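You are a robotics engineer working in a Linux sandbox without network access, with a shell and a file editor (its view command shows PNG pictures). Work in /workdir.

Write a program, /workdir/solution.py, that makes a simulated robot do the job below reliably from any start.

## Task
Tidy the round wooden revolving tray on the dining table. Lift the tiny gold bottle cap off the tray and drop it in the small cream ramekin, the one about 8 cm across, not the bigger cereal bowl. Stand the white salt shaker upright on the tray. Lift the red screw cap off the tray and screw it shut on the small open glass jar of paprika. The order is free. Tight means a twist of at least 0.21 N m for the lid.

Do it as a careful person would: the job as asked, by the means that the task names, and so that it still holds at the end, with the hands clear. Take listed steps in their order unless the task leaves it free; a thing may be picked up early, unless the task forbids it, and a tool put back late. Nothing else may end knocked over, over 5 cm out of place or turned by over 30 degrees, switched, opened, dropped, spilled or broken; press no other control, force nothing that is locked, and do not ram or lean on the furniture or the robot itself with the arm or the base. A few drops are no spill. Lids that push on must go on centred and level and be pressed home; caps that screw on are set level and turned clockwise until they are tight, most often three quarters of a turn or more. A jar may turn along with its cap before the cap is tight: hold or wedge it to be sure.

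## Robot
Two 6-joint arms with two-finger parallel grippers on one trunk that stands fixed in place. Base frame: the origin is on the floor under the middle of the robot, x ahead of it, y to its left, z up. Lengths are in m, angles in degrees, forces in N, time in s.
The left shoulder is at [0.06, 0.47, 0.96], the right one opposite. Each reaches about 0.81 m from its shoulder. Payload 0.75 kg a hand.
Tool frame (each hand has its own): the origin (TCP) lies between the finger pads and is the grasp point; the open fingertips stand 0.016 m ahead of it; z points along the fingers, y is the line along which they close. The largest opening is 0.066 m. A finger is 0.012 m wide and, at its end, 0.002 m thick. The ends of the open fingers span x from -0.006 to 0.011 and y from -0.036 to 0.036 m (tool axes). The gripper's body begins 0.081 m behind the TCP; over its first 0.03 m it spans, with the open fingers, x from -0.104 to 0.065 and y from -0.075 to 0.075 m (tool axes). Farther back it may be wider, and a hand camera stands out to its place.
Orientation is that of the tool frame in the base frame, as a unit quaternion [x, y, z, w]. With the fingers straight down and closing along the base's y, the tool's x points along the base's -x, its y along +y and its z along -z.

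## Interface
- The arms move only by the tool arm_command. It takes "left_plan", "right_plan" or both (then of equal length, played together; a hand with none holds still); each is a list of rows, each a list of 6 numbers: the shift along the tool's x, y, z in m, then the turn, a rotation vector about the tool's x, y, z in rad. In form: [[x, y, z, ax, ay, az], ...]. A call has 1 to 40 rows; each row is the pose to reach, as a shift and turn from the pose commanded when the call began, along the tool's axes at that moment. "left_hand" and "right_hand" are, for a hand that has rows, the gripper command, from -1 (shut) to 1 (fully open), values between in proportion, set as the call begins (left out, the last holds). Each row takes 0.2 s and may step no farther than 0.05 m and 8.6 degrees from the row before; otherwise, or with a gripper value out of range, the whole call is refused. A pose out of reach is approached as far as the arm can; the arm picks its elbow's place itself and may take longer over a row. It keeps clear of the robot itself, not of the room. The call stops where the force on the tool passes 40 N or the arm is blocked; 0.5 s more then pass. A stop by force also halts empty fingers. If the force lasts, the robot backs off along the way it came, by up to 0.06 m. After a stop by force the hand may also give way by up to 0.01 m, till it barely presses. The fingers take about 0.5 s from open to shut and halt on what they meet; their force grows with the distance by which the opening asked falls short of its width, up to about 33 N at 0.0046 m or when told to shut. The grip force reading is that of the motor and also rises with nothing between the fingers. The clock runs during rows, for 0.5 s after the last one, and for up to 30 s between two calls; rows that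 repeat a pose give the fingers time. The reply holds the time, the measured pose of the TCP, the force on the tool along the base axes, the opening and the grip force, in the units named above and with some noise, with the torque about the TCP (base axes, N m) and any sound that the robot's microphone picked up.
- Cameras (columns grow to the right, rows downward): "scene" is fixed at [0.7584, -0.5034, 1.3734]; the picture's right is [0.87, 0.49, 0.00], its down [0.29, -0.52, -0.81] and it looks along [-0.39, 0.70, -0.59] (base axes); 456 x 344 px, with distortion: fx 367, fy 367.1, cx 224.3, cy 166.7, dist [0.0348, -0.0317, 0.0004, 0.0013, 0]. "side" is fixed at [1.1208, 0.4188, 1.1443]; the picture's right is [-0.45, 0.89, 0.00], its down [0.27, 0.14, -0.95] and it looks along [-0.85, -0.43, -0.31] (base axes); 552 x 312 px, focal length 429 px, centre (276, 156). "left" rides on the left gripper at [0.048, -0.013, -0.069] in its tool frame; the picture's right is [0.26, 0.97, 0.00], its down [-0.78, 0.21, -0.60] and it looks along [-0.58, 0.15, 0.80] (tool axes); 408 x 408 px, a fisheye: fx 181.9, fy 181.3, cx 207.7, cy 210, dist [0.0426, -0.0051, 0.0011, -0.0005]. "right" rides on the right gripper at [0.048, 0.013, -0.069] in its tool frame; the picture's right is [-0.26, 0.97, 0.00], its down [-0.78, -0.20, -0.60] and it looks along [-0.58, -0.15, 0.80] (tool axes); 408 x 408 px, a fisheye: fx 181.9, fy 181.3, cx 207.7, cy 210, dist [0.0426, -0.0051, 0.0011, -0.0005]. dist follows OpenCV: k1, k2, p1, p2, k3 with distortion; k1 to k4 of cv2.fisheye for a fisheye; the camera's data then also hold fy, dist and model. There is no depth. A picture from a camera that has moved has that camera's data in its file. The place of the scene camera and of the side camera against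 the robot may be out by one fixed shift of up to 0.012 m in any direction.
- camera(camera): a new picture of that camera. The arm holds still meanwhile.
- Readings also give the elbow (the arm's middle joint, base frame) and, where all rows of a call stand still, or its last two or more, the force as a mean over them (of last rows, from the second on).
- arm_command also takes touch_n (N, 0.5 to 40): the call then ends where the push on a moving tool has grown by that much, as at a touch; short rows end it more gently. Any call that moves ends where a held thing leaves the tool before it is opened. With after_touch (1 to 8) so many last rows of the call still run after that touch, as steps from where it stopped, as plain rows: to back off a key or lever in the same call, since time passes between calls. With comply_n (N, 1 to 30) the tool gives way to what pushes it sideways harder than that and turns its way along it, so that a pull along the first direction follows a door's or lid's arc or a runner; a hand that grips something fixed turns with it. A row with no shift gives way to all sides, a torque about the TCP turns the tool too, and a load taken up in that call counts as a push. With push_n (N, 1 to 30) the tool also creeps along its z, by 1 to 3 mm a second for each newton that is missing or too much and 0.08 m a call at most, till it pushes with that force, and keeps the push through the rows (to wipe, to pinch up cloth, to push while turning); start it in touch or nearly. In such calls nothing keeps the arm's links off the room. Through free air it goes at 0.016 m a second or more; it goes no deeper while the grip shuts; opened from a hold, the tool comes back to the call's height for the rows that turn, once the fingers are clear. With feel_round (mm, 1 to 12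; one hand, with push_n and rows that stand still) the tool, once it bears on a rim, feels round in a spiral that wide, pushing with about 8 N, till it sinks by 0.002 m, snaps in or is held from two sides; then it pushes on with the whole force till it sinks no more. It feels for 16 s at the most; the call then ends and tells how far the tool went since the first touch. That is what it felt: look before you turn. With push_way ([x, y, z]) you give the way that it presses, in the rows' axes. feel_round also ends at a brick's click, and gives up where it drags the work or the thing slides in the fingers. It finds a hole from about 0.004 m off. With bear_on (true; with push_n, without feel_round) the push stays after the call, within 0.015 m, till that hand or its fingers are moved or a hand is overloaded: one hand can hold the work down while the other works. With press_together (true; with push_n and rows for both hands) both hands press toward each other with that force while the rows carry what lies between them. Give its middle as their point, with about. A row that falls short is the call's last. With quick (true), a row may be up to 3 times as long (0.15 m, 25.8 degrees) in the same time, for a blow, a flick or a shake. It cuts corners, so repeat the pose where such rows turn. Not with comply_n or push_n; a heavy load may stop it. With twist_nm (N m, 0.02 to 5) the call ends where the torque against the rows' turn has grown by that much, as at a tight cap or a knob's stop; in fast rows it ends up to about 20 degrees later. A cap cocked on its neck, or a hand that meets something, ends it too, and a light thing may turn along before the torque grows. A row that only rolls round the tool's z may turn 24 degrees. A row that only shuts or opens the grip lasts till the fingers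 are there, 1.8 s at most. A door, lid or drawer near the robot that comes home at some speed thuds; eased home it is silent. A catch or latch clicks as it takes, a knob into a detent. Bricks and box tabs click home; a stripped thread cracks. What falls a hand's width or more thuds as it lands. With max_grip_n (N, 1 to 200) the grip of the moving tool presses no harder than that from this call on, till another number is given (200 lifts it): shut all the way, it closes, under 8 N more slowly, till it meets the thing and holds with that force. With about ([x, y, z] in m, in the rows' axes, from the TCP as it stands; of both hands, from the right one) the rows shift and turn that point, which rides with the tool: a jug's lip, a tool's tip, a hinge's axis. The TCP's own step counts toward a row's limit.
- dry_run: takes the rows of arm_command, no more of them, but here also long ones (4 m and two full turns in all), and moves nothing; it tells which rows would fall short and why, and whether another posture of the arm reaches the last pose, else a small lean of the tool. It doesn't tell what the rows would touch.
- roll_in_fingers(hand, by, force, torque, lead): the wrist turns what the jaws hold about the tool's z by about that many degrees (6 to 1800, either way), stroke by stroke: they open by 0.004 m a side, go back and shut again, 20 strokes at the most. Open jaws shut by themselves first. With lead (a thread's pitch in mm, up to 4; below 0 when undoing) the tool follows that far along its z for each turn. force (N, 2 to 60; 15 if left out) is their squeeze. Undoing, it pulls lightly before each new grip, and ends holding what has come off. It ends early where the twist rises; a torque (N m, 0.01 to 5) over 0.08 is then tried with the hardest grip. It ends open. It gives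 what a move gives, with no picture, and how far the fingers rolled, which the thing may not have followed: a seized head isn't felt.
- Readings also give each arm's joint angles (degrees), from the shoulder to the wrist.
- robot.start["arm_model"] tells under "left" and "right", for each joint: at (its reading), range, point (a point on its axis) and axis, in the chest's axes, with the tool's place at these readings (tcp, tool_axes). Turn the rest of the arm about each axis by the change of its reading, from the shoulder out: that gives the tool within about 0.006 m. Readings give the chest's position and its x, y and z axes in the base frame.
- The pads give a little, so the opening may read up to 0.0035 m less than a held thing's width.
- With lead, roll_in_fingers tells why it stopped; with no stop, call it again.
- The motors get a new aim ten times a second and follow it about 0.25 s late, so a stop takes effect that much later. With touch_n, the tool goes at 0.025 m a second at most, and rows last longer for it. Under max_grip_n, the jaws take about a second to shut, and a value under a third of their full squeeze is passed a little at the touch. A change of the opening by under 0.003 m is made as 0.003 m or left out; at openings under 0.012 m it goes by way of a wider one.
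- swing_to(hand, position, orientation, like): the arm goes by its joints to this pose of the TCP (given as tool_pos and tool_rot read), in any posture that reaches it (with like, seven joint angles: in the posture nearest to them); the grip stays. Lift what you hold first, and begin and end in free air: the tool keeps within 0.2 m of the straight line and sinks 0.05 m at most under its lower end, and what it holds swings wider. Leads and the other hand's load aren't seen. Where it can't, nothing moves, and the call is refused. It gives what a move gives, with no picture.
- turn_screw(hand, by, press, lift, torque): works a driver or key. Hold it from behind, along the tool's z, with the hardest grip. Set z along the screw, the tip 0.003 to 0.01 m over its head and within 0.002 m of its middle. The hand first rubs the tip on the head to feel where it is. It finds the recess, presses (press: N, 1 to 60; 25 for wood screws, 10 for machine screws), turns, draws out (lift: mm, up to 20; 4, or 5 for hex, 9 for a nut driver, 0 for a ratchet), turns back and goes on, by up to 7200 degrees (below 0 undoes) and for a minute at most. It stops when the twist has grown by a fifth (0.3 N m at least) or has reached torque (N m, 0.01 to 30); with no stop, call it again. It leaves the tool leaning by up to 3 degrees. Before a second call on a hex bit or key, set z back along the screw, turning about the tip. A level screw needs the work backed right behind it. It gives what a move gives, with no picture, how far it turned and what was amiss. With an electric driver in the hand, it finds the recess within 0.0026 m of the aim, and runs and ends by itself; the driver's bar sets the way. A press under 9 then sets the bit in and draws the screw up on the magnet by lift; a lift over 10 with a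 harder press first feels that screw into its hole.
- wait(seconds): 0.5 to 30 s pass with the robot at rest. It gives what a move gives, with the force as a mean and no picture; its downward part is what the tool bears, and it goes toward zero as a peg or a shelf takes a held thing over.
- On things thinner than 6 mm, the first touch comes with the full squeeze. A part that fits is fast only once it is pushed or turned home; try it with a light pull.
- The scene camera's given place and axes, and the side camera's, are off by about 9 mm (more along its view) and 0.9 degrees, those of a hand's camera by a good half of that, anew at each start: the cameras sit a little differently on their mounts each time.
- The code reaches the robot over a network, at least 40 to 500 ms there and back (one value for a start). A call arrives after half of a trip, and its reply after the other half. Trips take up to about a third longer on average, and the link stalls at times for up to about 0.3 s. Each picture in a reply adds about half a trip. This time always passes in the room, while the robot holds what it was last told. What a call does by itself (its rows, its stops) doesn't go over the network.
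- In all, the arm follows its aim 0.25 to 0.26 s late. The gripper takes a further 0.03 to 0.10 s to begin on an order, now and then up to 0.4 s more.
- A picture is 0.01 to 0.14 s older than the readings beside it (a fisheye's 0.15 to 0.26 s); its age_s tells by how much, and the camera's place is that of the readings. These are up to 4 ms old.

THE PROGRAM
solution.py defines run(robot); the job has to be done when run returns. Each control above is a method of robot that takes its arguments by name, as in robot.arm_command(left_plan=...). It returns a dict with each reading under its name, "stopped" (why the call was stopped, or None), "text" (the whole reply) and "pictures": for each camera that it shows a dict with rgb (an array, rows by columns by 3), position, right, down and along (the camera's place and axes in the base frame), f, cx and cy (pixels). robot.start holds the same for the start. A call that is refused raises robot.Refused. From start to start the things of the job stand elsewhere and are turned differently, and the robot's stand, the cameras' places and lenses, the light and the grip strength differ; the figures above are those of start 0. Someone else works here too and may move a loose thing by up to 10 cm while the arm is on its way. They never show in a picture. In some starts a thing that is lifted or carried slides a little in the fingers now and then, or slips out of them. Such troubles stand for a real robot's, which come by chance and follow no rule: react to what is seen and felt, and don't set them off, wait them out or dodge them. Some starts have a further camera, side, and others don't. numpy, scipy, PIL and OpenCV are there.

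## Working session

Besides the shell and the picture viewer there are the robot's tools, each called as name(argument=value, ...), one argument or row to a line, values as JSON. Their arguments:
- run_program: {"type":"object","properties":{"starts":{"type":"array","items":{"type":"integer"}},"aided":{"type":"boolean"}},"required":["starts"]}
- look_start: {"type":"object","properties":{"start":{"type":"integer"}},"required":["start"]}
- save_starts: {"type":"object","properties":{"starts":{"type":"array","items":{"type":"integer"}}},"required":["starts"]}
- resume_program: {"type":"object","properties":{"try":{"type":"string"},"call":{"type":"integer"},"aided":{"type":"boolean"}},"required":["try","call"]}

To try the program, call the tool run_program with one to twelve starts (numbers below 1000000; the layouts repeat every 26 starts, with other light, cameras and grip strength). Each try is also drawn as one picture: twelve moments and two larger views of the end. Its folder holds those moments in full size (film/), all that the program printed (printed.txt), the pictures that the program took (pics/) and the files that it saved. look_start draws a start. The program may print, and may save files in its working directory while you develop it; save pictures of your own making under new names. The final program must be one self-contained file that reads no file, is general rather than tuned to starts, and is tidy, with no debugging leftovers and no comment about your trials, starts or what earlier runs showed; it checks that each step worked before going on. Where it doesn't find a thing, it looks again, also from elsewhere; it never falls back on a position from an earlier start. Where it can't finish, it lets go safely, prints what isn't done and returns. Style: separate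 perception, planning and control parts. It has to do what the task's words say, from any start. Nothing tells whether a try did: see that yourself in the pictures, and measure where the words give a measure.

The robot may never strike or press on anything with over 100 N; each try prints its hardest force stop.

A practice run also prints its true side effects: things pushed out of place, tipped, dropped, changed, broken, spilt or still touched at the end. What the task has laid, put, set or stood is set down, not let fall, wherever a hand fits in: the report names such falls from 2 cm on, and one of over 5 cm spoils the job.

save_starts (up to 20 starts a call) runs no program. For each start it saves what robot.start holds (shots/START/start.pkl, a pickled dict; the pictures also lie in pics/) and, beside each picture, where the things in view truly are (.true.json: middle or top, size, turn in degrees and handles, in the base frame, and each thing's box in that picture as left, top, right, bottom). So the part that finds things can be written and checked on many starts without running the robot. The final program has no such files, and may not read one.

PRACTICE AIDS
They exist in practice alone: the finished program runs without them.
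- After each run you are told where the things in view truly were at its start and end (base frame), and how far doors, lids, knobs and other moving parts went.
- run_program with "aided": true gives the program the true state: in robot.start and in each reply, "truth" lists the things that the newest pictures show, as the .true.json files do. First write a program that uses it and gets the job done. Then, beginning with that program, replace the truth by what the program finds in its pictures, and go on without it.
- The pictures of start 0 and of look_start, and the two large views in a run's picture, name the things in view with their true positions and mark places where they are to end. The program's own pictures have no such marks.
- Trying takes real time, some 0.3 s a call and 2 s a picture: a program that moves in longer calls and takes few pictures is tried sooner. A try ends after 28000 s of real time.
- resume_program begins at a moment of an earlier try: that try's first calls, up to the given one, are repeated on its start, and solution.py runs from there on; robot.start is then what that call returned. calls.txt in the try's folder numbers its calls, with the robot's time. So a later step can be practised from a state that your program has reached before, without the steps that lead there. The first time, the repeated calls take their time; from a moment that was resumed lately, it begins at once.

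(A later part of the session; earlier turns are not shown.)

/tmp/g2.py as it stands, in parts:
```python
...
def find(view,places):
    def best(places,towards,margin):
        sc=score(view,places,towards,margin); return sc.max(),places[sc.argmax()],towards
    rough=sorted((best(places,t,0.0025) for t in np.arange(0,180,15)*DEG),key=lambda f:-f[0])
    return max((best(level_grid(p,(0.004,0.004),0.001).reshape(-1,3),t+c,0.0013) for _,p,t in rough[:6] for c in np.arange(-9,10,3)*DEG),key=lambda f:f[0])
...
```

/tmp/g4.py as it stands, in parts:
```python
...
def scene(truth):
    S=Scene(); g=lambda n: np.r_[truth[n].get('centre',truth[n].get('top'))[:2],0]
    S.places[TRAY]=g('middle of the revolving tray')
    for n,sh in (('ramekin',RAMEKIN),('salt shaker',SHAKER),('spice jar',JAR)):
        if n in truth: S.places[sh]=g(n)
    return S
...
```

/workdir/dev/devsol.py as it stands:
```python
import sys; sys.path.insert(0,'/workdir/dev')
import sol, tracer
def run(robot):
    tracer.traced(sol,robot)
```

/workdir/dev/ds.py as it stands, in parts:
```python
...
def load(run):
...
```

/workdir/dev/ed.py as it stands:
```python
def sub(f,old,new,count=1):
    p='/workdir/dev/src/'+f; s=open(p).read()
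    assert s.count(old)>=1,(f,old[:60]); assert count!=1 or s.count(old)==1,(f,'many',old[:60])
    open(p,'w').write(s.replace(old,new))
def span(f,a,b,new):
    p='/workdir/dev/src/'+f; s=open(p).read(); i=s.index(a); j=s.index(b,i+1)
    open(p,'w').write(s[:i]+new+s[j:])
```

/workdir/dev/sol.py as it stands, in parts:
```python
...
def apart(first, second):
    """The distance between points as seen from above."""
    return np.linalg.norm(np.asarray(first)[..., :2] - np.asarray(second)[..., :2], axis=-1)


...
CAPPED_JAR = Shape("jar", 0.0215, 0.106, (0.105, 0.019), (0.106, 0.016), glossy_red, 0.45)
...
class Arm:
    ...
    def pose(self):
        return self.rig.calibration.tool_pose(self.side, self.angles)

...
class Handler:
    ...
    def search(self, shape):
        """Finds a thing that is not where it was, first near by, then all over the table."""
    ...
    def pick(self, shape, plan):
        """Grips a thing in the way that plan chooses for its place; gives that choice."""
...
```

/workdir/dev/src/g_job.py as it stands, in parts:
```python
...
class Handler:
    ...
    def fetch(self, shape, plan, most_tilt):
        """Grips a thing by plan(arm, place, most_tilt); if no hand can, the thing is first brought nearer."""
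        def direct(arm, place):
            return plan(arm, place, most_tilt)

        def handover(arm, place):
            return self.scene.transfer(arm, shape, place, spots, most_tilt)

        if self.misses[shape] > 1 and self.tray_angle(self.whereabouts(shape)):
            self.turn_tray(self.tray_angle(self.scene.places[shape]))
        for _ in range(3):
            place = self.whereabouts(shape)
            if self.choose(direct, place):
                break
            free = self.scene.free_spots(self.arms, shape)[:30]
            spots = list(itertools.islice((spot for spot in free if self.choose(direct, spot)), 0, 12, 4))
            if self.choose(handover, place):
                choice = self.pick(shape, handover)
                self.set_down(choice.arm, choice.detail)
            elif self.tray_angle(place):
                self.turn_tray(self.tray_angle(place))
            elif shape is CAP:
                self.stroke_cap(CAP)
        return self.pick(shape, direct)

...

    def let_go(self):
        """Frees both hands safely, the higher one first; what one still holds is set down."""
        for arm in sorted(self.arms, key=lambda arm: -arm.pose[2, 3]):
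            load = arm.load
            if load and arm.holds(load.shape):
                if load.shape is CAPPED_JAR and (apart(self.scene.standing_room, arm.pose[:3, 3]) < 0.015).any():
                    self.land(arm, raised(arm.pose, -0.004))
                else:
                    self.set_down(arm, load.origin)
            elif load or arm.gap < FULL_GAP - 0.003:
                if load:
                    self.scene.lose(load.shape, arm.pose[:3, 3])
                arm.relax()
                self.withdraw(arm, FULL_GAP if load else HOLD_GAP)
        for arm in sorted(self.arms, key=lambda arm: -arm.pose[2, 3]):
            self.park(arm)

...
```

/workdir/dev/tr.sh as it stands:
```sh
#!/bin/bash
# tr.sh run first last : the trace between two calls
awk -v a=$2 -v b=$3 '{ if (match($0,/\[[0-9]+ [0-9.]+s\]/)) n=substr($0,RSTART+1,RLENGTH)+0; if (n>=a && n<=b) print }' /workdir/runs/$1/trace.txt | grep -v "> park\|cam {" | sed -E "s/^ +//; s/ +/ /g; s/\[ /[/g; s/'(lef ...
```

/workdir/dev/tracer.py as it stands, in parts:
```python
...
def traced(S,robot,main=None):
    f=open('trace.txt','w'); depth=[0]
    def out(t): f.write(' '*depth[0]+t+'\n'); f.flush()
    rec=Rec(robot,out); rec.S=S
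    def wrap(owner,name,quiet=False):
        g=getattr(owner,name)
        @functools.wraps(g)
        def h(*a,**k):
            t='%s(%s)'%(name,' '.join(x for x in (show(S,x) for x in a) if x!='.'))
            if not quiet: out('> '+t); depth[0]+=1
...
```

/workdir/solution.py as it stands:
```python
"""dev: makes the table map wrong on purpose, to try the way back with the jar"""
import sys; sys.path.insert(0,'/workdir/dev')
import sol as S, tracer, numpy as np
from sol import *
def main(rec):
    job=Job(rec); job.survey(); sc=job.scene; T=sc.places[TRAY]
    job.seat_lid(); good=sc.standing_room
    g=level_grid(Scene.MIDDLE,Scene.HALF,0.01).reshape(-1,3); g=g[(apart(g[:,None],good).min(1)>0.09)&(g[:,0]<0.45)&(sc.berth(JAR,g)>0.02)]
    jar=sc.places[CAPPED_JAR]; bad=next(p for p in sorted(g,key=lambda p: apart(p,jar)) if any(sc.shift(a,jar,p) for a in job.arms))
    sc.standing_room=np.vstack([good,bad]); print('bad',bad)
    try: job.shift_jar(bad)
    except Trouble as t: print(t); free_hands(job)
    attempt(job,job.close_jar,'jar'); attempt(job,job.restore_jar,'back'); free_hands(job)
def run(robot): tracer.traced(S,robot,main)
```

```bash
cd /workdir; dev/tr.sh 047_start231 97 106 260; python3 - <<'E'
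import pickle,numpy as np
L=pickle.load(open('/workdir/runs/047_start231/log.pkl','rb'))['log']
for i in (99,100,101,102,103): print(i,L[i][2]['left_joint angles'],[ (k,v) for k,v in L[i][2].items() if 'reach' in k], L[i][2]['text'][-300:].replace('\n',' | ') if i==101 else '')
m=L[0][2]['arm_model']['left']; print([j['range'] for j in m['joints']] if 'joints' in m else m)
E
```

```text
[97 157.3s] arm2 {h: -1.0} l p[212.6 332.7 64.8] t-0 y35 l0 F[4 0 12] T0.06 g40.9 
= pick -> Choice(2 left t0 y35)
[98 158.7s] arm3 l p[212.5 332.6 70.9] t-1 y35 l1 F[1 3 -16] T-0.09 g40.9 
[99 163.8s] arm22 l p[221.6 488.9 72.5] t0 y-14 l0 F[-11 -3 1] T0.12 g40.9 
> land(left P[219. 491.5 64.8])
[100 165.0s] arm2 l p[221.9 489. 71.2] t0 y-14 l0 F[1 -2 8] T0.03 g40.9 
[101 165.9s] arm2 l p[221.6 489. 71. ] t0 y-14 l0 F[2 -1 8] T0.02 g40.9 [('left hand out of reach, approached as far as the arm can', "row 1 (row 1: the arm would meet the robot's body; short by 0.003 m and 0.0 degrees)")]
TROUBLE in land(left P[219. 491.5 64.8]): a move was stopped (left hand out of reach, approached as far as the arm can)
> let_go()
> land(left P[221.6 489. 67. ])
[102 166.9s] arm2 l p[221.3 489. 70.8] t0 y-14 l0 F[1 -1 8] T0.04 g40.9 [('left hand out of reach, approached as far as the arm can', "row 1 (row 1: the arm would meet the robot's body; short by 0.005 m and 1.0 degrees)")]
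TROUBLE in land(left P[221.6 489. 67. ]): a move was stopped (left hand out of reach, approached as far as the arm can)
> let_go()
> land(left P[221.3 489. 66.8])
[103 167.8s] arm2 l p[221.1 488.9 70.7] t0 y-14 l0 F[0 0 7] T0.05 g40.9 [('left hand out of reach, approached as far as the arm can', "row 1 (row 1: the arm would meet the robot's body; short by 0.004 m and 1.0 degrees)")]
TROUBLE in land(left P[221.3 489. 66.8]): a move was stopped (left hand out of reach, approached as far as the arm can)
> let_go()
> land(left P[221.1 488.9 66.7])
[104 168.8s] arm2 l p[220.9 488.9 70.6] t0 y-14 l0 F[1 -1 7] T0.04 g40.9 [('left hand out of reach, approached as far as the arm can', "row 1 (row 1: the arm would meet the robot's body; short by 0.004 m and 1.0 degrees)")]
TROUBLE in land(left P[221.1 488.9 66.7]): a move was stopped (left hand out of reach, approached as far as the arm can)
> let_go()
> land(left P[220.9 488.9 66.6])
[105 169.7s] arm2 l p[220.7 488.9 70.6] t0 y-14 l0 F[0 0 7] T0.02 g40.9 [('left hand out of reach, approached as far as the arm can', "row 1 (row 1: the arm would meet the robot's body; short by 0.005 m and 1.0 degrees)")]
TROUBLE in land(left P[220.9 488.9 66.6]): a move was stopped (left hand out of reach, approached as far as the arm can)
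> let_go()
> land(left P[220.7 488.9 66.6])
[106 170.7s] arm2 l p[220.5 488.9 70.5] t0 y-14 l0 F[-1 -2 7] T0.04 g40.9 [('left hand out of reach, approached as far as the arm can', "row 1 (row 1: the arm would meet the robot's body; short by 0.004 m and 1.0 degrees)")]
TROUBLE in land(left P[220.7 488.9 66.6]): a move was stopped (left hand out of reach, approached as far as the arm can)
> let_go()
> land(left P[220.5 488.9 66.5])
99 [-6.1, -13.6, 0.0, 158.0, -0.7, 33.9, -15.3] [] 
100 [-6.2, -13.2, 0.0, 158.0, -0.6, 33.5, -15.8] [] 
101 [-6.2, -13.2, 0.0, 158.1, -0.6, 33.4, -15.8] [('left hand out of reach, approached as far as the arm can', "row 1 (row 1: the arm would meet the robot's body; short by 0.003 m and 0.0 degrees)")] ap: 0.0661 | right_grasp_force: 0.0 | right_joint angles: [-0.9, -21.4, 0.0, 107.3, 0.6, 94.1, -0.9] | right_elbow: [0.0059, -0.4691, 1.2611] | left joints allow a turn about the tool's z of: [30.0, -60.0] | chest position: [0.0, -0.0002, 0.9598] | chest axes: [[1.0, 0.0, 0.0], [0.0, 1.0, 0.0], [0.0, 0.0, 1.0]]
102 [-6.3, -13.2, 0.0, 158.1, -0.6, 33.4, -15.8] [('left hand out of reach, approached as far as the arm can', "row 1 (row 1: the arm would meet the robot's body; short by 0.005 m and 1.0 degrees)")] 
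103 [-6.3, -13.2, 0.0, 158.2, -0.6, 33.4, -15.8] [('left hand out of reach, approached as far as the arm can', "row 1 (row 1: the arm would meet the robot's body; short by 0.004 m and 1.0 degrees)")] 
{'at': [-1.52, -17.13, 0.0, 113.89, -0.01, 83.73, -1.48], 'range': [[-175.0, 175.0], [-104.0, 70.0], [0.0, 0.0], [2.0, 178.0], [-175.0, 175.0], [-105.0, 126.0], [-175.0, 175.0]], 'point': [[0.06, 0.47, -0.0481], [0.06, 0.47, 0.0], [0.06, 0.47, 0.0], [0.0286, 0.4692, 0.3042], [0.2271, 0.4744, 0.2807], [0.3264, 0.4771, 0.2689], [0.3255, 0.4771, 0.1642]], 'axis': [[0.0, 0.0, -1.0], [-0.0266, 0.9996, 0.0], [0.0, 0.0, 0.0], [-0.0266, 0.9996, 0.0], [-0.9927, -0.0264, 0.1178], [-0.0265, 0.9996, 0.0002], [0.0087, 0.0, 1.0]], 'slides': [False, False, False, False, False, False, False], 'tcp': [0.3247, 0.4771, 0.0692], 'tool_axes': [[-1.0, -0.0015, 0.0079], [-0.0015, 1.0, 0.0], [-0.0079, 0.0, -1.0]]}
```

```bash
cd /workdir; cat > /tmp/e5.py <<'E'
from ed import *
sub('g_job.py','''    def let_go(self):
        """Frees both hands safely, the higher one first; what one still holds is set down."""''','''    def let_go(self, jar_may_stay=False):
        """Frees both hands safely, the higher one first; what one still holds is put back where it stood."""''')
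sub('g_job.py','''                if load.shape is CAPPED_JAR and (apart(self.scene.standing_room, arm.pose[:3, 3]) < 0.015).any():
''','''                over_table = (apart(self.scene.standing_room, arm.pose[:3, 3]) < 0.015).any()
                if load.shape is CAPPED_JAR and jar_may_stay and over_table:
''')
sub('g_job.py','''    for _ in range(3):
        with contextlib.suppress(Trouble):
            return job.let_go()''','''    for jar_may_stay in (True, False, True):
        with contextlib.suppress(Trouble):
            return job.let_go(jar_may_stay)''')
E
PYTHONPATH=/workdir/dev:$PYTHONPATH python3 /tmp/e5.py; dev/build.sh; dev/tr.sh 045_start180 196 222 150 | grep -v "^\[\|stays" | head -50
```

```text
= best_place(salt shaker) -> ([590. -78. 0.] 0.726) err [2. 1.]
= best_side_place(salt shaker [592. -78. 0.] 0.125) -> ([588. -80. 0.] 0.441)
= approach -> Choice(57 right t42 y-0)
> straddle_tall(right salt shaker P[588.9 -78.8 59.5])
TROUBLE in straddle_tall(right salt shaker P[588.9 -78.8 59.5]): the salt shaker is no longer before the fingers
> let_go()
> stand_shaker()
> look_round(tray)
= best_place(tray) -> ([471. 171. 0.] 0.378) err [1. 4.]
= look_round -> True
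> fetch(salt shaker 72)
> choose([590. -78. 0.])
= choose -> Choice(57 right t42 y-0)
> pick(salt shaker)
> approach(salt shaker)
> choose([590. -78. 0.])
= choose -> Choice(57 right t42 y-0)
= best_place(salt shaker) -> ([659. -16. 0.] 0.567) err [5. 5.]
= best_side_place(salt shaker [590. -78. 0.] 0.125) -> ([671. -9. 0.] 0.429)
> choose([659. -16. 0.])
TROUBLE in approach(salt shaker): no hand gets at the salt shaker
> let_go()
> stand_shaker()
> look_round(tray)
= best_place(tray) -> ([470. 171. 0.] 0.377) err [0. 4.]
= look_round -> True
> fetch(salt shaker 72)
> choose([659. -16. 0.])
> choose([410. 71. 27.])
= choose -> Choice(0 left t0 y-0)
> choose([450. 51. 27.])
= choose -> Choice(3 left t3 y-0)
> choose([390. 91. 27.])
= choose -> Choice(0 left t0 y-0)
> choose([430. 71. 27.])
= choose -> Choice(0 left t0 y-0)
> choose([370. 111. 27.])
= choose -> Choice(0 left t0 y-0)
> choose([410. 91. 27.])
= choose -> Choice(0 left t0 y-0)
> choose([470. 51. 27.])
= choose -> Choice(6 left t6 y-0)
> choose([450. 71. 27.])
= choose -> Choice(0 left t0 y-0)
> choose([390. 111. 27.])
= choose -> Choice(0 left t0 y-0)
> choose([430. 91. 27.])
= choose -> Choice(0 left t0 y-0)
> choose([490. 51. 27.])
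= choose -> Choice(9 left t9 y-0)
```

```bash
cd /workdir; cat > /tmp/ev.py <<'E'
import pickle,glob,numpy as np,re,os
sh=np.array([[.06,.47],[.06,-.47]]); D=lambda p: np.linalg.norm(sh-np.array(p[:2]),axis=1).min()
seen={}; lay={}
for d in sorted(glob.glob('/workdir/runs/0[2-4]*/log.pkl')):
    run=d.split('/')[-2]; s=int(run.split('start')[1])
    src=open(d[:-7]+'solution.py').read()
    if 'dev:' in src[:20]: continue
    try: L=pickle.load(open(d,'rb'))['log']
    except Exception: continue
    T=[(i,t) for i,(n,k,r) in enumerate(L) for t in r.get('truth') or [] if t['name']=='salt shaker']
    if not T: continue
    p0=T[0][1]['centre']; lay[s%26]=D(p0); ev=[]
    tr=open(d[:-7]+'trace.txt').read(); m=re.search(r'= pick.*\n.*\n *> set_down',tr[tr.find('> stand_shaker'):]) 
    mv=next((t for i,t in T if abs(t['centre'][2]-0.791)<0.002 and np.hypot(*np.subtract(t['centre'],p0)[:2])>0.02 and not t.get('tilt')),None)
    fl=next((t for i,t in T if (t.get('tilt') or 0)>80 and t['centre'][2]<0.8),None)
    slip='left the tool' in tr[tr.find('> stand_shaker'):] or 'shaker slipped' in tr
    seen[s]=(run,round(D(p0),3),mv and round(D(mv['centre']),3),slip,fl and (round(D(fl['centre']),3),fl['centre']))
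print(len(seen),'starts; start dist',np.sort(list(lay.values())).round(2))
for s,v in seen.items():
    if v[2] or v[3] or v[4]: print(*v)
E
time python3 /tmp/ev.py
```

```text
78 starts; start dist [0.27 0.33 0.36 0.37 0.38 0.39 0.6  0.61 0.61 0.62 0.63 0.63 0.64 0.64
 0.64 0.65 0.65 0.65 0.65 0.65 0.65 0.66 0.67 0.67 0.68 0.7 ]
032_start108 0.639 0.653 True None
033_start135 0.65 0.632 False None
033_start138 0.666 0.681 False None
033_start141 0.652 0.617 False None
034_start171 0.697 0.718 False None
035_start174 0.609 None False (np.float64(0.668), [0.681, -0.224, 0.768])
045_start175 0.388 None True (np.float64(0.406), [0.463, -0.424, 0.768])
045_start176 0.599 0.647 False None
036_start178 0.609 None False (np.float64(0.6), [0.531, -0.098, 0.768])
036_start179 0.648 None False (np.float64(0.711), [0.608, -0.017, 0.768])
045_start180 0.657 0.745 False None
037_start181 0.635 None False (np.float64(0.679), [0.642, -0.12, 0.768])
040_start194 0.646 0.627 False None
040_start195 0.363 0.379 True None
040_start197 0.698 0.716 False None
040_start198 0.266 0.294 False None
040_start199 0.653 None True None
045_start215 0.684 None True (np.float64(0.751), [0.687, -0.057, 0.768])
045_start226 0.609 None True None
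045_start228 0.599 0.605 True None
real	0m5.941s
user	0m2.421s
sys	0m2.166s
```

```bash
cd /workdir; cp dev/devsol.py solution.py
```

```text
(no output)
```

run_program(
  starts=[229,11,1010,231,232,233,234,235,236,237,238,239],
  aided=true,
)

```text
start 229: the program ran to its end; ended at 445 s after 302 calls; force stops 0; side effects: none; picture: runs/048_start229/film.png
truly, at the start (base frame, m): bottle cap middle [0.503, 0.219, 0.78], turned -23.0 degrees; ramekin middle [0.348, 0.447, 0.77], turned 45.0 degrees; salt shaker middle [0.528, -0.03, 0.791], turned -116.0 degrees; middle of the revolving tray top [0.467, 0.24, 0.777], turned 45.0 degrees; spice jar middle [0.257, 0.298, 0.8], turned -88.0 degrees; lid middle [0.382, 0.255, 0.786], turned 45.0 degrees; revolving tray top middle [0.467, 0.24, 0.772], turned to -0.0 degrees (shut 0.0, open 360.0); blue dish cloth middle [0.656, 0.474, 0.751], its own corners [[0.878, 0.483, 0.751], [0.655, 0.687, 0.752], [0.445, 0.467, 0.751], [0.669, 0.263, 0.751]], 100% lying open
truly, at the end (base frame, m): bottle cap middle [0.35, 0.448, 0.759], turned 4.0 degrees; ramekin middle [0.348, 0.447, 0.77], turned 45.0 degrees; salt shaker middle [0.469, 0.248, 0.818], turned -132.0 degrees; middle of the revolving tray top [0.467, 0.24, 0.777], turned 48.0 degrees; spice jar middle [0.259, 0.299, 0.8], turned -87.0 degrees; lid middle [0.259, 0.299, 0.845], turned 128.0 degrees; revolving tray top middle [0.467, 0.24, 0.772], turned to 2.6 degrees (shut 0.0, open 360.0)
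truly, parts that move: revolving tray top turns from 0 (shut) to 360 (open) degrees: -0 at the start, -0 to 4.2 on the way, 2.6 at the end
calls 303 pics 54 time 445

start 11: the program ran to its end; ended at 1532 s after 758 calls; force stops 0; side effects: salt shaker tipped; salt shaker on the floor; picture: runs/048_start11/film.png
truly, at the start (base frame, m): bottle cap middle [0.477, 0.108, 0.78], turned 92.0 degrees; ramekin middle [0.414, 0.41, 0.77], turned -116.0 degrees; salt shaker middle [0.585, -0.083, 0.791], turned -105.0 degrees; middle of the revolving tray top [0.521, 0.186, 0.777], turned 45.0 degrees; spice jar middle [0.276, 0.331, 0.8], turned -105.0 degrees; lid middle [0.436, 0.2, 0.786], turned 45.0 degrees; revolving tray top middle [0.521, 0.186, 0.772], turned to -0.0 degrees (shut 0.0, open 360.0)
truly, at the end (base frame, m): bottle cap middle [0.415, 0.409, 0.759], turned 120.0 degrees; ramekin middle [0.414, 0.41, 0.77], turned -116.0 degrees; salt shaker middle [-0.127, -0.224, 0.018], turned -81.0 degrees; middle of the revolving tray top [0.521, 0.186, 0.777], turned 45.0 degrees; spice jar middle [0.282, 0.322, 0.8], turned -110.0 degrees; lid middle [0.282, 0.322, 0.845], turned 140.0 degrees
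truly, parts that move: revolving tray top turns from 0 (shut) to 360 (open) degrees: -0 at the start, -0.3 to 0.8 on the way, 0.4 at the end
[264] T: the salt shaker is no longer before the fingers
[289] T: a move was stopped (stopped in row 2 (right hand): the held thing left the tool; the commanded pose 
[369] T: the salt shaker is not to be seen
[452] T: the salt shaker is not to be seen
[537] T: the salt shaker is not to be seen
[607] T: the salt shaker is not to be seen
Not done: the salt shaker does not stand on the tray, because the salt shaker is not to be seen.
calls 759 pics 275 time 1532

start 1010: the program ran to its end; ended at 422 s after 283 calls; force stops 0; side effects: none; picture: runs/048_start1010/film.png
truly, at the start (base frame, m): bottle cap middle [0.541, 0.077, 0.78], turned 121.0 degrees; ramekin middle [0.228, 0.326, 0.77], turned 147.0 degrees; salt shaker middle [0.573, -0.142, 0.791], turned 13.0 degrees; middle of the revolving tray top [0.484, 0.153, 0.777], turned 45.0 degrees; spice jar middle [0.341, 0.353, 0.8], turned 4.0 degrees; lid middle [0.399, 0.167, 0.786], turned 45.0 degrees; revolving tray top middle [0.484, 0.153, 0.772], turned to -0.0 degrees (shut 0.0, open 360.0); blue dish cloth middle [0.621, 0.438, 0.751], its own corners [[0.843, 0.448, 0.751], [0.62, 0.652, 0.752], [0.41, 0.432, 0.751], [0.633, 0.227, 0.751]], 100% lying open
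truly, at the end (base frame, m): bottle cap middle [0.227, 0.329, 0.759], turned 116.0 degrees; ramekin middle [0.228, 0.326, 0.77], turned 147.0 degrees; salt shaker middle [0.458, 0.12, 0.818], turned 53.0 degrees; middle of the revolving tray top [0.484, 0.153, 0.777], turned 47.0 degrees; spice jar middle [0.342, 0.352, 0.8], turned 0.0 degrees; lid middle [0.342, 0.352, 0.845], turned 156.0 degrees
truly, parts that move: revolving tray top turns from 0 (shut) to 360 (open) degrees: -0 at the start, -0 to 2.2 on the way, 1.8 at the end
[238] T: the salt shaker is no longer before the fingers
calls 284 pics 58 time 422

start 231: the program ran to its end; ended at 424 s after 271 calls; force stops 0; side effects: none; picture: runs/048_start231/film.png
truly, at the start (base frame, m): bottle cap middle [0.488, 0.284, 0.78], turned -149.0 degrees; ramekin middle [0.318, 0.39, 0.77], turned 67.0 degrees; salt shaker middle [0.568, -0.067, 0.791], turned -108.0 degrees; middle of the revolving tray top [0.476, 0.16, 0.777], turned 45.0 degrees; spice jar middle [0.219, 0.329, 0.8], turned 161.0 degrees; lid middle [0.391, 0.175, 0.786], turned 45.0 degrees; revolving tray top middle [0.476, 0.16, 0.772], turned to -0.0 degrees (shut 0.0, open 360.0); blue dish cloth middle [0.621, 0.438, 0.751], its own corners [[0.843, 0.448, 0.751], [0.62, 0.652, 0.752], [0.41, 0.432, 0.751], [0.633, 0.227, 0.751]], 100% lying open
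truly, at the end (base frame, m): bottle cap middle [0.322, 0.389, 0.759], turned -125.0 degrees; ramekin middle [0.318, 0.39, 0.77], turned 67.0 degrees; salt shaker middle [0.453, 0.134, 0.818], turned -59.0 degrees; middle of the revolving tray top [0.476, 0.16, 0.777], turned 44.0 degrees; spice jar middle [0.223, 0.33, 0.8], turned 157.0 degrees; lid middle [0.223, 0.33, 0.845], turned 143.0 degrees
truly, parts that move: revolving tray top turns from 0 (shut) to 360 (open) degrees: -0 at the start, -1.3 to 0.5 on the way, -1.3 at the end
calls 272 pics 54 time 424

start 232: the program ran to its end; ended at 520 s after 325 calls; force stops 0; side effects: salt shaker tipped; salt shaker was dropped, not set down; salt shaker was let fall 5 cm into its place; picture: runs/048_start232/film.png
truly, at the start (base frame, m): bottle cap middle [0.518, 0.068, 0.78], turned 57.0 degrees; ramekin middle [0.343, 0.428, 0.77], turned -136.0 degrees; salt shaker middle [0.588, -0.079, 0.791], turned -83.0 degrees; middle of the revolving tray top [0.47, 0.167, 0.777], turned 45.0 degrees; spice jar middle [0.268, 0.18, 0.8], turned 154.0 degrees; lid middle [0.385, 0.181, 0.786], turned 45.0 degrees; revolving tray top middle [0.47, 0.167, 0.772], turned to -0.0 degrees (shut 0.0, open 360.0)
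truly, at the end (base frame, m): bottle cap middle [0.337, 0.427, 0.759], turned 109.0 degrees; ramekin middle [0.343, 0.428, 0.77], turned -136.0 degrees; salt shaker middle [0.609, 0.023, 0.768], turned -27.0 degrees; middle of the revolving tray top [0.47, 0.167, 0.777], turned 55.0 degrees; spice jar middle [0.267, 0.181, 0.8], turned 153.0 degrees; lid middle [0.267, 0.181, 0.845], turned 126.0 degrees; blue dish cloth middle [0.621, 0.438, 0.751], its own corners [[0.843, 0.448, 0.751], [0.62, 0.652, 0.752], [0.41, 0.432, 0.751], [0.633, 0.227, 0.751]], 100% lying open
truly, parts that move: revolving tray top turns from 0 (shut) to 360 (open) degrees: -0 at the start, -0 to 9.7 on the way, 9.7 at the end
[207] T: a move was stopped (stopped in row 6 (right hand): the held thing left the tool; the commanded pose 
[219] T: the salt shaker has fallen over
[226] T: no hand gets at the salt shaker
[245] T: the salt shaker is no longer before the fingers
[263] T: the salt shaker is no longer before the fingers
[280] T: the fingers missed the salt shaker
Not done: the salt shaker does not stand on the tray, because the fingers missed the salt shaker.
calls 326 pics 74 time 520

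start 233: the program ran to its end; ended at 405 s after 264 calls; force stops 0; side effects: none; picture: runs/048_start233/film.png
truly, at the start (base frame, m): bottle cap middle [0.508, 0.138, 0.78], turned -19.0 degrees; ramekin middle [0.296, 0.351, 0.77], turned -37.0 degrees; salt shaker middle [0.615, -0.161, 0.791], turned 124.0 degrees; middle of the revolving tray top [0.504, 0.132, 0.777], turned 45.0 degrees; spice jar middle [0.287, 0.156, 0.8], turned 146.0 degrees; lid middle [0.419, 0.146, 0.786], turned 45.0 degrees; revolving tray top middle [0.504, 0.132, 0.772], turned to -0.0 degrees (shut 0.0, open 360.0); blue dish cloth middle [0.621, 0.438, 0.751], its own corners [[0.843, 0.448, 0.751], [0.62, 0.652, 0.752], [0.41, 0.432, 0.751], [0.633, 0.227, 0.751]], 100% lying open
truly, at the end (base frame, m): bottle cap middle [0.299, 0.35, 0.759], turned -9.0 degrees; ramekin middle [0.296, 0.351, 0.77], turned -37.0 degrees; salt shaker middle [0.478, 0.095, 0.818], turned 162.0 degrees; middle of the revolving tray top [0.504, 0.132, 0.777], turned 44.0 degrees; spice jar middle [0.281, 0.154, 0.8], turned 146.0 degrees; lid middle [0.281, 0.154, 0.845], turned 131.0 degrees
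truly, parts that move: revolving tray top turns from 0 (shut) to 360 (open) degrees: -0 at the start, -0.8 to -0 on the way, -0.8 at the end
calls 265 pics 50 time 405

start 234: the program ran to its end; ended at 461 s after 253 calls; force stops 0; side effects: none; picture: runs/048_start234/film.png
truly, at the start (base frame, m): bottle cap middle [0.661, 0.12, 0.78], turned 167.0 degrees; ramekin middle [0.332, 0.31, 0.77], turned 108.0 degrees; salt shaker middle [0.643, -0.132, 0.791], turned 64.0 degrees; middle of the revolving tray top [0.582, 0.054, 0.777], turned 45.0 degrees; spice jar middle [0.383, 0.087, 0.8], turned 165.0 degrees; lid middle [0.497, 0.069, 0.786], turned 45.0 degrees; revolving tray top middle [0.582, 0.054, 0.772], turned to -0.0 degrees (shut 0.0, open 360.0)
truly, at the end (base frame, m): bottle cap middle [0.333, 0.312, 0.759], turned 172.0 degrees; ramekin middle [0.332, 0.31, 0.77], turned 108.0 degrees; salt shaker middle [0.571, 0.029, 0.818], turned 62.0 degrees; middle of the revolving tray top [0.582, 0.054, 0.777], turned 47.0 degrees; spice jar middle [0.388, 0.082, 0.8], turned 166.0 degrees
truly, parts that move: revolving tray top turns from 0 (shut) to 360 (open) degrees: -0 at the start, -0.8 to 2.2 on the way, 2.2 at the end
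calls 254 pics 51 time 460

start 235: the program ran to its end; ended at 481 s after 291 calls; force stops 0; side effects: none; picture: runs/048_start235/film.png
truly, at the start (base frame, m): bottle cap middle [0.479, -0.226, 0.78], turned 80.0 degrees; ramekin middle [0.593, 0.075, 0.77], turned -78.0 degrees; salt shaker middle [0.425, -0.412, 0.791], turned -17.0 degrees; middle of the revolving tray top [0.45, -0.194, 0.777], turned 0.0 degrees; spice jar middle [0.318, 0.059, 0.8], turned 132.0 degrees; lid middle [0.4, -0.124, 0.786], turned 0.0 degrees; revolving tray top middle [0.45, -0.194, 0.772], turned to -0.0 degrees (shut 0.0, open 360.0); sugar tin lid middle [0.7, -0.484, 0.831], turned 0.0 degrees; mug middle [0.413, -0.696, 0.796], turned -160.0 degrees; sugar tin middle [0.7, -0.484, 0.787], turned 0.0 degrees
truly, at the end (base frame, m): bottle cap middle [0.596, 0.071, 0.759], turned -152.0 degrees; ramekin middle [0.593, 0.075, 0.77], turned -78.0 degrees; salt shaker middle [0.454, -0.196, 0.818], turned 8.0 degrees; middle of the revolving tray top [0.45, -0.194, 0.777], turned 4.0 degrees; spice jar middle [0.323, 0.06, 0.8], turned 132.0 degrees; mug middle [0.413, -0.696, 0.796], turned -160.0 degrees; revolving tray top middle [0.45, -0.194, 0.772], turned to 3.7 degrees (shut 0.0, open 360.0)
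truly, parts that move: revolving tray top turns from 0 (shut) to 360 (open) degrees: -0 at the start, -0.3 to 4 on the way, 3.7 at the end
calls 292 pics 48 time 481

start 236: the program ran to its end; ended at 499 s after 260 calls; force stops 0; side effects: none; picture: runs/048_start236/film.png
truly, at the start (base frame, m): bottle cap middle [0.508, 0.201, 0.78], turned 140.0 degrees; ramekin middle [0.39, 0.361, 0.77], turned 111.0 degrees; salt shaker middle [0.604, -0.108, 0.791], turned -63.0 degrees; middle of the revolving tray top [0.503, 0.134, 0.777], turned 45.0 degrees; spice jar middle [0.227, 0.334, 0.8], turned 21.0 degrees; lid middle [0.418, 0.148, 0.786], turned 45.0 degrees; revolving tray top middle [0.503, 0.134, 0.772], turned to -0.0 degrees (shut 0.0, open 360.0); blue dish cloth middle [0.621, 0.438, 0.751], its own corners [[0.843, 0.448, 0.751], [0.62, 0.652, 0.752], [0.41, 0.432, 0.751], [0.633, 0.227, 0.751]], 100% lying open
truly, at the end (base frame, m): bottle cap middle [0.388, 0.364, 0.759], turned 143.0 degrees; ramekin middle [0.39, 0.361, 0.77], turned 111.0 degrees; salt shaker middle [0.482, 0.097, 0.818], turned -23.0 degrees; middle of the revolving tray top [0.503, 0.134, 0.777], turned 46.0 degrees; spice jar middle [0.229, 0.336, 0.8], turned 22.0 degrees; lid middle [0.229, 0.336, 0.845], turned 145.0 degrees
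truly, parts that move: revolving tray top turns from 0 (shut) to 360 (open) degrees: -0 at the start, -0 to 2 on the way, 1.1 at the end
calls 261 pics 52 time 499

start 237: the program ran to its end; ended at 371 s after 244 calls; force stops 0; side effects: none; picture: runs/048_start237/film.png
truly, at the start (base frame, m): bottle cap middle [0.362, -0.273, 0.78], turned -41.0 degrees; ramekin middle [0.542, 0.026, 0.77], turned -174.0 degrees; salt shaker middle [0.39, -0.441, 0.791], turned -32.0 degrees; middle of the revolving tray top [0.45, -0.227, 0.777], turned 0.0 degrees; spice jar middle [0.341, -0.053, 0.8], turned 166.0 degrees; revolving tray top middle [0.45, -0.227, 0.772], turned to -0.0 degrees (shut 0.0, open 360.0); lid middle [0.4, -0.157, 0.786], turned 0.0 degrees; sugar tin lid middle [0.7, -0.517, 0.831], turned 0.0 degrees; mug middle [0.413, -0.696, 0.796], turned -160.0 degrees; sugar tin middle [0.7, -0.517, 0.787], turned 0.0 degrees; pepper shaker middle [0.7, -0.637, 0.791], turned 0.0 degrees
truly, at the end (base frame, m): bottle cap middle [0.541, 0.028, 0.759], turned 89.0 degrees; ramekin middle [0.542, 0.026, 0.77], turned -174.0 degrees; salt shaker middle [0.455, -0.228, 0.818], turned -5.0 degrees; middle of the revolving tray top [0.45, -0.227, 0.777], turned 2.0 degrees; spice jar middle [0.345, -0.049, 0.8], turned 167.0 degrees; mug middle [0.413, -0.696, 0.796], turned -160.0 degrees; revolving tray top middle [0.45, -0.227, 0.772], turned to 1.8 degrees (shut 0.0, open 360.0)
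truly, parts that move: revolving tray top turns from 0 (shut) to 360 (open) degrees: -0 at the start, -1.5 to 2 on the way, 1.8 at the end
calls 245 pics 44 time 371

start 238: the program ran to its end; ended at 400 s after 256 calls; force stops 0; side effects: none; picture: runs/048_start238/film.png
truly, at the start (base frame, m): bottle cap middle [0.593, 0.192, 0.78], turned -130.0 degrees; ramekin middle [0.387, 0.329, 0.77], turned -159.0 degrees; salt shaker middle [0.626, -0.173, 0.791], turned -161.0 degrees; middle of the revolving tray top [0.551, 0.085, 0.777], turned 45.0 degrees; spice jar middle [0.322, 0.145, 0.8], turned -2.0 degrees; lid middle [0.466, 0.1, 0.786], turned 45.0 degrees; revolving tray top middle [0.551, 0.085, 0.772], turned to -0.0 degrees (shut 0.0, open 360.0)
truly, at the end (base frame, m): bottle cap middle [0.388, 0.33, 0.759], turned -120.0 degrees; ramekin middle [0.387, 0.329, 0.77], turned -159.0 degrees; salt shaker middle [0.526, 0.053, 0.818], turned -141.0 degrees; middle of the revolving tray top [0.551, 0.085, 0.777], turned 45.0 degrees; spice jar middle [0.321, 0.145, 0.8], turned -2.0 degrees; lid middle [0.321, 0.145, 0.845], turned 132.0 degrees
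truly, parts that move: revolving tray top turns from 0 (shut) to 360 (open) degrees: -0 at the start, -1.1 to 0.3 on the way, -0.3 at the end
calls 257 pics 47 time 400

start 239: the program ran to its end; ended at 551 s after 347 calls; force stops 0; side effects: salt shaker tipped; picture: runs/048_start239/film.png
truly, at the start (base frame, m): bottle cap middle [0.546, -0.021, 0.78], turned 22.0 degrees; ramekin middle [0.437, 0.229, 0.77], turned -39.0 degrees; salt shaker middle [0.626, -0.15, 0.791], turned 20.0 degrees; middle of the revolving tray top [0.586, 0.05, 0.777], turned 45.0 degrees; spice jar middle [0.339, 0.206, 0.8], turned -131.0 degrees; lid middle [0.501, 0.064, 0.786], turned 45.0 degrees; revolving tray top middle [0.586, 0.05, 0.772], turned to -0.0 degrees (shut 0.0, open 360.0)
truly, at the end (base frame, m): bottle cap middle [0.435, 0.232, 0.759], turned 37.0 degrees; ramekin middle [0.437, 0.229, 0.77], turned -39.0 degrees; salt shaker middle [0.729, -0.172, 0.768], turned -17.0 degrees; middle of the revolving tray top [0.586, 0.05, 0.777], turned 46.0 degrees; spice jar middle [0.341, 0.204, 0.8], turned -131.0 degrees; lid middle [0.341, 0.204, 0.845], turned 143.0 degrees
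truly, parts that move: revolving tray top turns from 0 (shut) to 360 (open) degrees: -0 at the start, -0 to 1.3 on the way, 1 at the end
[180] T: no hand gets at the bottle cap
[286] T: a move was stopped (stopped in row 6 (right hand): the held thing left the tool; the commanded pose 
[297] T: the salt shaker has fallen over
[305] T: no hand gets at the salt shaker
[313] T: the salt shaker has fallen over
[321] T: no hand gets at the salt shaker
Not done: the salt shaker does not stand on the tray, because the salt shaker has fallen over.
calls 348 pics 63 time 551
```

```bash
cd /workdir; cat > /tmp/slips.py <<'E'
import glob,re,numpy as np
tot={}
for f in sorted(glob.glob('/workdir/runs/0[2-4]*/trace.txt')):
    run=f.split('/')[-2]
    if 'dev:' in open(f[:-9]+'solution.py').read()[:20]: continue
    thing=None; g=None; hist=[]
    for l in open(f):
        m=re.search(r'> pick\(([a-z ]+)',l)
        if m: thing=m[1].strip()
        m=re.search(r"\[(\d+) ([\d.]+)s\] arm(\d+) +(\{.*\})? ?([lr]) p\[(.*?)\] t(-?\d+) y(-?\d+).* g([\d.]+)",l)
        if not m: continue
        p=np.array(m[6].split(),float); t=float(m[2])
        if m[4] and '-1.0' in m[4] and float(m[9])>15: g=(p,t,float(m[9]),m[7]); hist=[]; tot.setdefault(thing,set()).add(run.split('_')[1])
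        elif g is not None: hist.append(m[3])
        if 'left the tool' in l and g is not None:
            d=p-g[0]; print(run,thing,'row',re.search(r'row (\d+)',l)[1],'calls',hist,'dt %.1f'%(t-g[1]),'dxy %.0f dz %.0f'%(np.hypot(*d[:2]),d[2]),'tilt',g[3],'gap',g[2])
print({k:len(v) for k,v in tot.items()})
E
python3 /tmp/slips.py; dev/tr.sh 048_start11 268 292 150 | grep -v "stays\|ramekin"
```

```text
020_start3 capped jar row 5 calls ['5'] dt 3.4 dxy 1 dz 60 tilt 0 gap 41.6
020_start3 salt shaker row 5 calls ['5'] dt 2.3 dxy 1 dz 60 tilt 0 gap 30.6
026_start17 bottle cap row 4 calls ['4'] dt 2.0 dxy 1 dz 29 tilt 0 gap 22.3
026_start21 salt shaker row 9 calls ['5', '15'] dt 4.5 dxy 167 dz 64 tilt 36 gap 30.7
032_start108 salt shaker row 6 calls ['4', '6'] dt 3.6 dxy 56 dz 62 tilt 39 gap 29.8
034_start166 salt shaker row 7 calls ['4', '7'] dt 4.6 dxy 79 dz 62 tilt 51 gap 30.0
040_start195 salt shaker row 1 calls ['4', '4'] dt 2.7 dxy 5 dz 40 tilt 0 gap 30.8
040_start195 salt shaker row 4 calls ['4', '4'] dt 3.9 dxy 31 dz 58 tilt -1 gap 31.5
040_start195 salt shaker row 6 calls ['6'] dt 2.4 dxy 1 dz 59 tilt -0 gap 31.1
040_start197 bottle cap row 4 calls ['4', '11', '7', '4', '4'] dt 11.7 dxy 283 dz 34 tilt -0 gap 27.5
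040_start199 salt shaker row 6 calls ['6'] dt 2.4 dxy 1 dz 57 tilt 45 gap 29.9
041_start204 bottle cap row 5 calls ['4', '12'] dt 4.0 dxy 77 dz 27 tilt 15 gap 25.7
041_start208 bottle cap row 12 calls ['4', '7', '16'] dt 7.4 dxy 318 dz 38 tilt 36 gap 25.5
041_start211 bottle cap row 8 calls ['3', '12', '9'] dt 8.1 dxy 326 dz 31 tilt 0 gap 25.7
041_start211 salt shaker row 5 calls ['5'] dt 2.6 dxy 1 dz 50 tilt 0 gap 31.4
041_start215 bottle cap row 14 calls ['3', '9', '14'] dt 8.3 dxy 363 dz 42 tilt 6 gap 25.6
045_start175 salt shaker row 6 calls ['6'] dt 2.7 dxy 0 dz 59 tilt 0 gap 31.3
045_start215 salt shaker row 6 calls ['4', '6'] dt 4.5 dxy 74 dz 65 tilt 42 gap 31.0
045_start226 salt shaker row 6 calls ['6'] dt 2.4 dxy 1 dz 61 tilt 39 gap 30.3
045_start228 salt shaker row 6 calls ['4', '9'] dt 3.6 dxy 91 dz 29 tilt 42 gap 31.0
048_start11 salt shaker row 2 calls ['4', '12', '3', '2'] dt 7.9 dxy 196 dz 25 tilt 42 gap 27.7
048_start232 salt shaker row 6 calls ['4', '6'] dt 3.9 dxy 73 dz 62 tilt 48 gap 29.3
048_start239 salt shaker row 6 calls ['6'] dt 2.5 dxy 3 dz 52 tilt 39 gap 30.1
{'red cap': 88, 'capped jar': 21, 'bottle cap': 88, 'salt shaker': 88, 'jar': 22}
= best_place(tray) -> ([522. 191. 0.] 0.329) err [1. 5.]
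= look_round -> True
> fetch(salt shaker 72)
> choose([591. -76. 0.])
> choose([510. -30. 0.])
= choose -> Choice(30 left t30 y-0)
> choose([462. 91. 27.])
= choose -> Choice(0 left t0 y-0)
> choose([442. 111. 27.])
= choose -> Choice(0 left t0 y-0)
> choose([502. 71. 27.])
= choose -> Choice(9 left t9 y-0)
> choose([422. 131. 27.])
= choose -> Choice(0 left t0 y-0)
> choose([482. 91. 27.])
= choose -> Choice(0 left t0 y-0)
> choose([462. 111. 27.])
= choose -> Choice(0 left t0 y-0)
> choose([550. -40. 0.])
= choose -> Choice(44 left t42 y-0)
> choose([540. -50. 0.])
= choose -> Choice(44 left t42 y-0)
> choose([522. 71. 27.])
= choose -> Choice(12 left t12 y0)
> choose([300. 200. 0.])
= choose -> Choice(0 left t0 y-0)
> choose([442. 131. 27.])
= choose -> Choice(0 left t0 y-0)
> choose([591. -76. 0.])
= choose -> Choice(27 right t27 y-0)
> pick(salt shaker)
> approach(salt shaker)
> choose([591. -76. 0.])
= choose -> Choice(27 right t27 y-0)
[269 434.9s] arm3 l p[521.3 186.2 198.8] t-1 y1 l1 F[-21 15 -6] T-0.05 g65.9 
[270 438.2s] arm13 l p[325.4 461.7 329.4] t0 y0 l-0 F[12 -2 4] T0.04 g65.9 
[271 439.6s] arm3 l p[309.1 470.1 329.8] t0 y0 l0 F[12 -1 5] T0.02 g65.9 
[272 443.6s] arm16 r p[588.3 -79.5 165.1] t26 y-0 l0 F[-26 -21 -4] T0.03 g65.9 
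= best_place(salt shaker) -> ([676. -128. 0.] 0.574) err [10. 5.]
= best_side_place(salt shaker [591. -76. 0.] 0.125) -> ([672. -125. 0.] 0.439)
> choose([676. -128. 0.])
= choose -> Choice(43 right t42 y-0)
[274 446.3s] arm5 r p[667.7 -123.4 162.4] t40 y-0 l0 F[7 6 6] T0.01 g65.9 
[275 447.7s] arm3 r p[672.5 -127.3 160.2] t41 y0 l0 F[15 9 -2] T0.05 g65.9 
= best_place(salt shaker) -> ([676. -129. 0.] 0.804) err [10. 4.]
= best_side_place(salt shaker [676. -128. 0.] 0.125) -> ([671. -131. 0.] 0.434)
= approach -> Choice(43 right t42 y0)
> straddle_tall(right salt shaker P[674.8 -129.6 59.5])
[277 450.2s] arm5 r p[651.7 -142. 111.2] t42 y0 l0 F[25 15 -4] T-0.05 g65.9 
[279 452.0s] arm3 r p[660. -138.3 100.9] t43 y0 l-0 F[-22 -12 4] T-0.03 g65.9 
[281 453.9s] arm4 r p[668.7 -135. 75.9] t42 y-0 l0 F[-25 -15 3] T0.08 g65.9 
[283 455.7s] arm3 r p[670.9 -131.7 65.9] t42 y-0 l0 F[-24 -15 5] T-0.12 g65.9 
[284 457.0s] arm3 r p[675.9 -129.1 60.3] t42 y0 l-0 F[-26 -16 4] T0.00 g65.9 
[285 458.4s] arm2 {h: -1.0} r p[676.3 -128.2 60.8] t42 y0 l0 F[-20 -13 5] T0.04 g27.7 
= pick -> Choice(43 right t42 y0)
> set_down(right [510. -30. 0.])
> bring(right P[508.8 -30.7 60.8])
[286 460.0s] arm4 r p[678. -125.6 78.4] t42 y-0 l0 F[-3 -1 -10] T0.07 g27.7 
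[287 463.1s] arm12 r p[509.1 -29.8 91.9] t43 y-15 l0 F[14 16 -8] T-0.04 g27.3 
[288 464.5s] arm3 r p[511. -23.2 93.3] t44 y-15 l1 F[-8 -10 13] T-0.16 g24.6 
> land(right P[508.8 -30.7 60.8])
[289 466.3s] arm2 r p[504.6 -32.9 86.2] t41 y-15 l-0 F[-2 -5 0] T-0.03 g0.0 STOP stopped in row 2 (right hand): the held thing left the tool; the comm
TROUBLE in land(right P[508.8 -30.7 60.8]): a move was stopped (stopped in row 2 (right hand): the held thing left the tool; the commanded pose is now
> let_go(True)
[290 467.2s] arm1 r p[504.7 -32.8 86.4] t41 y-15 l-0 F[1 0 -5] T0.03 g0.0 
[291 468.8s] arm2 {h: 1.0} r p[504.6 -32.4 86.7] t41 y-15 l-0 F[0 0 -4] T0.07 g65.9 
[292 470.7s] arm6 r p[483.2 -43.9 155.4] t42 y-16 l0 F[12 15 -6] T0.06 g65.9 
```

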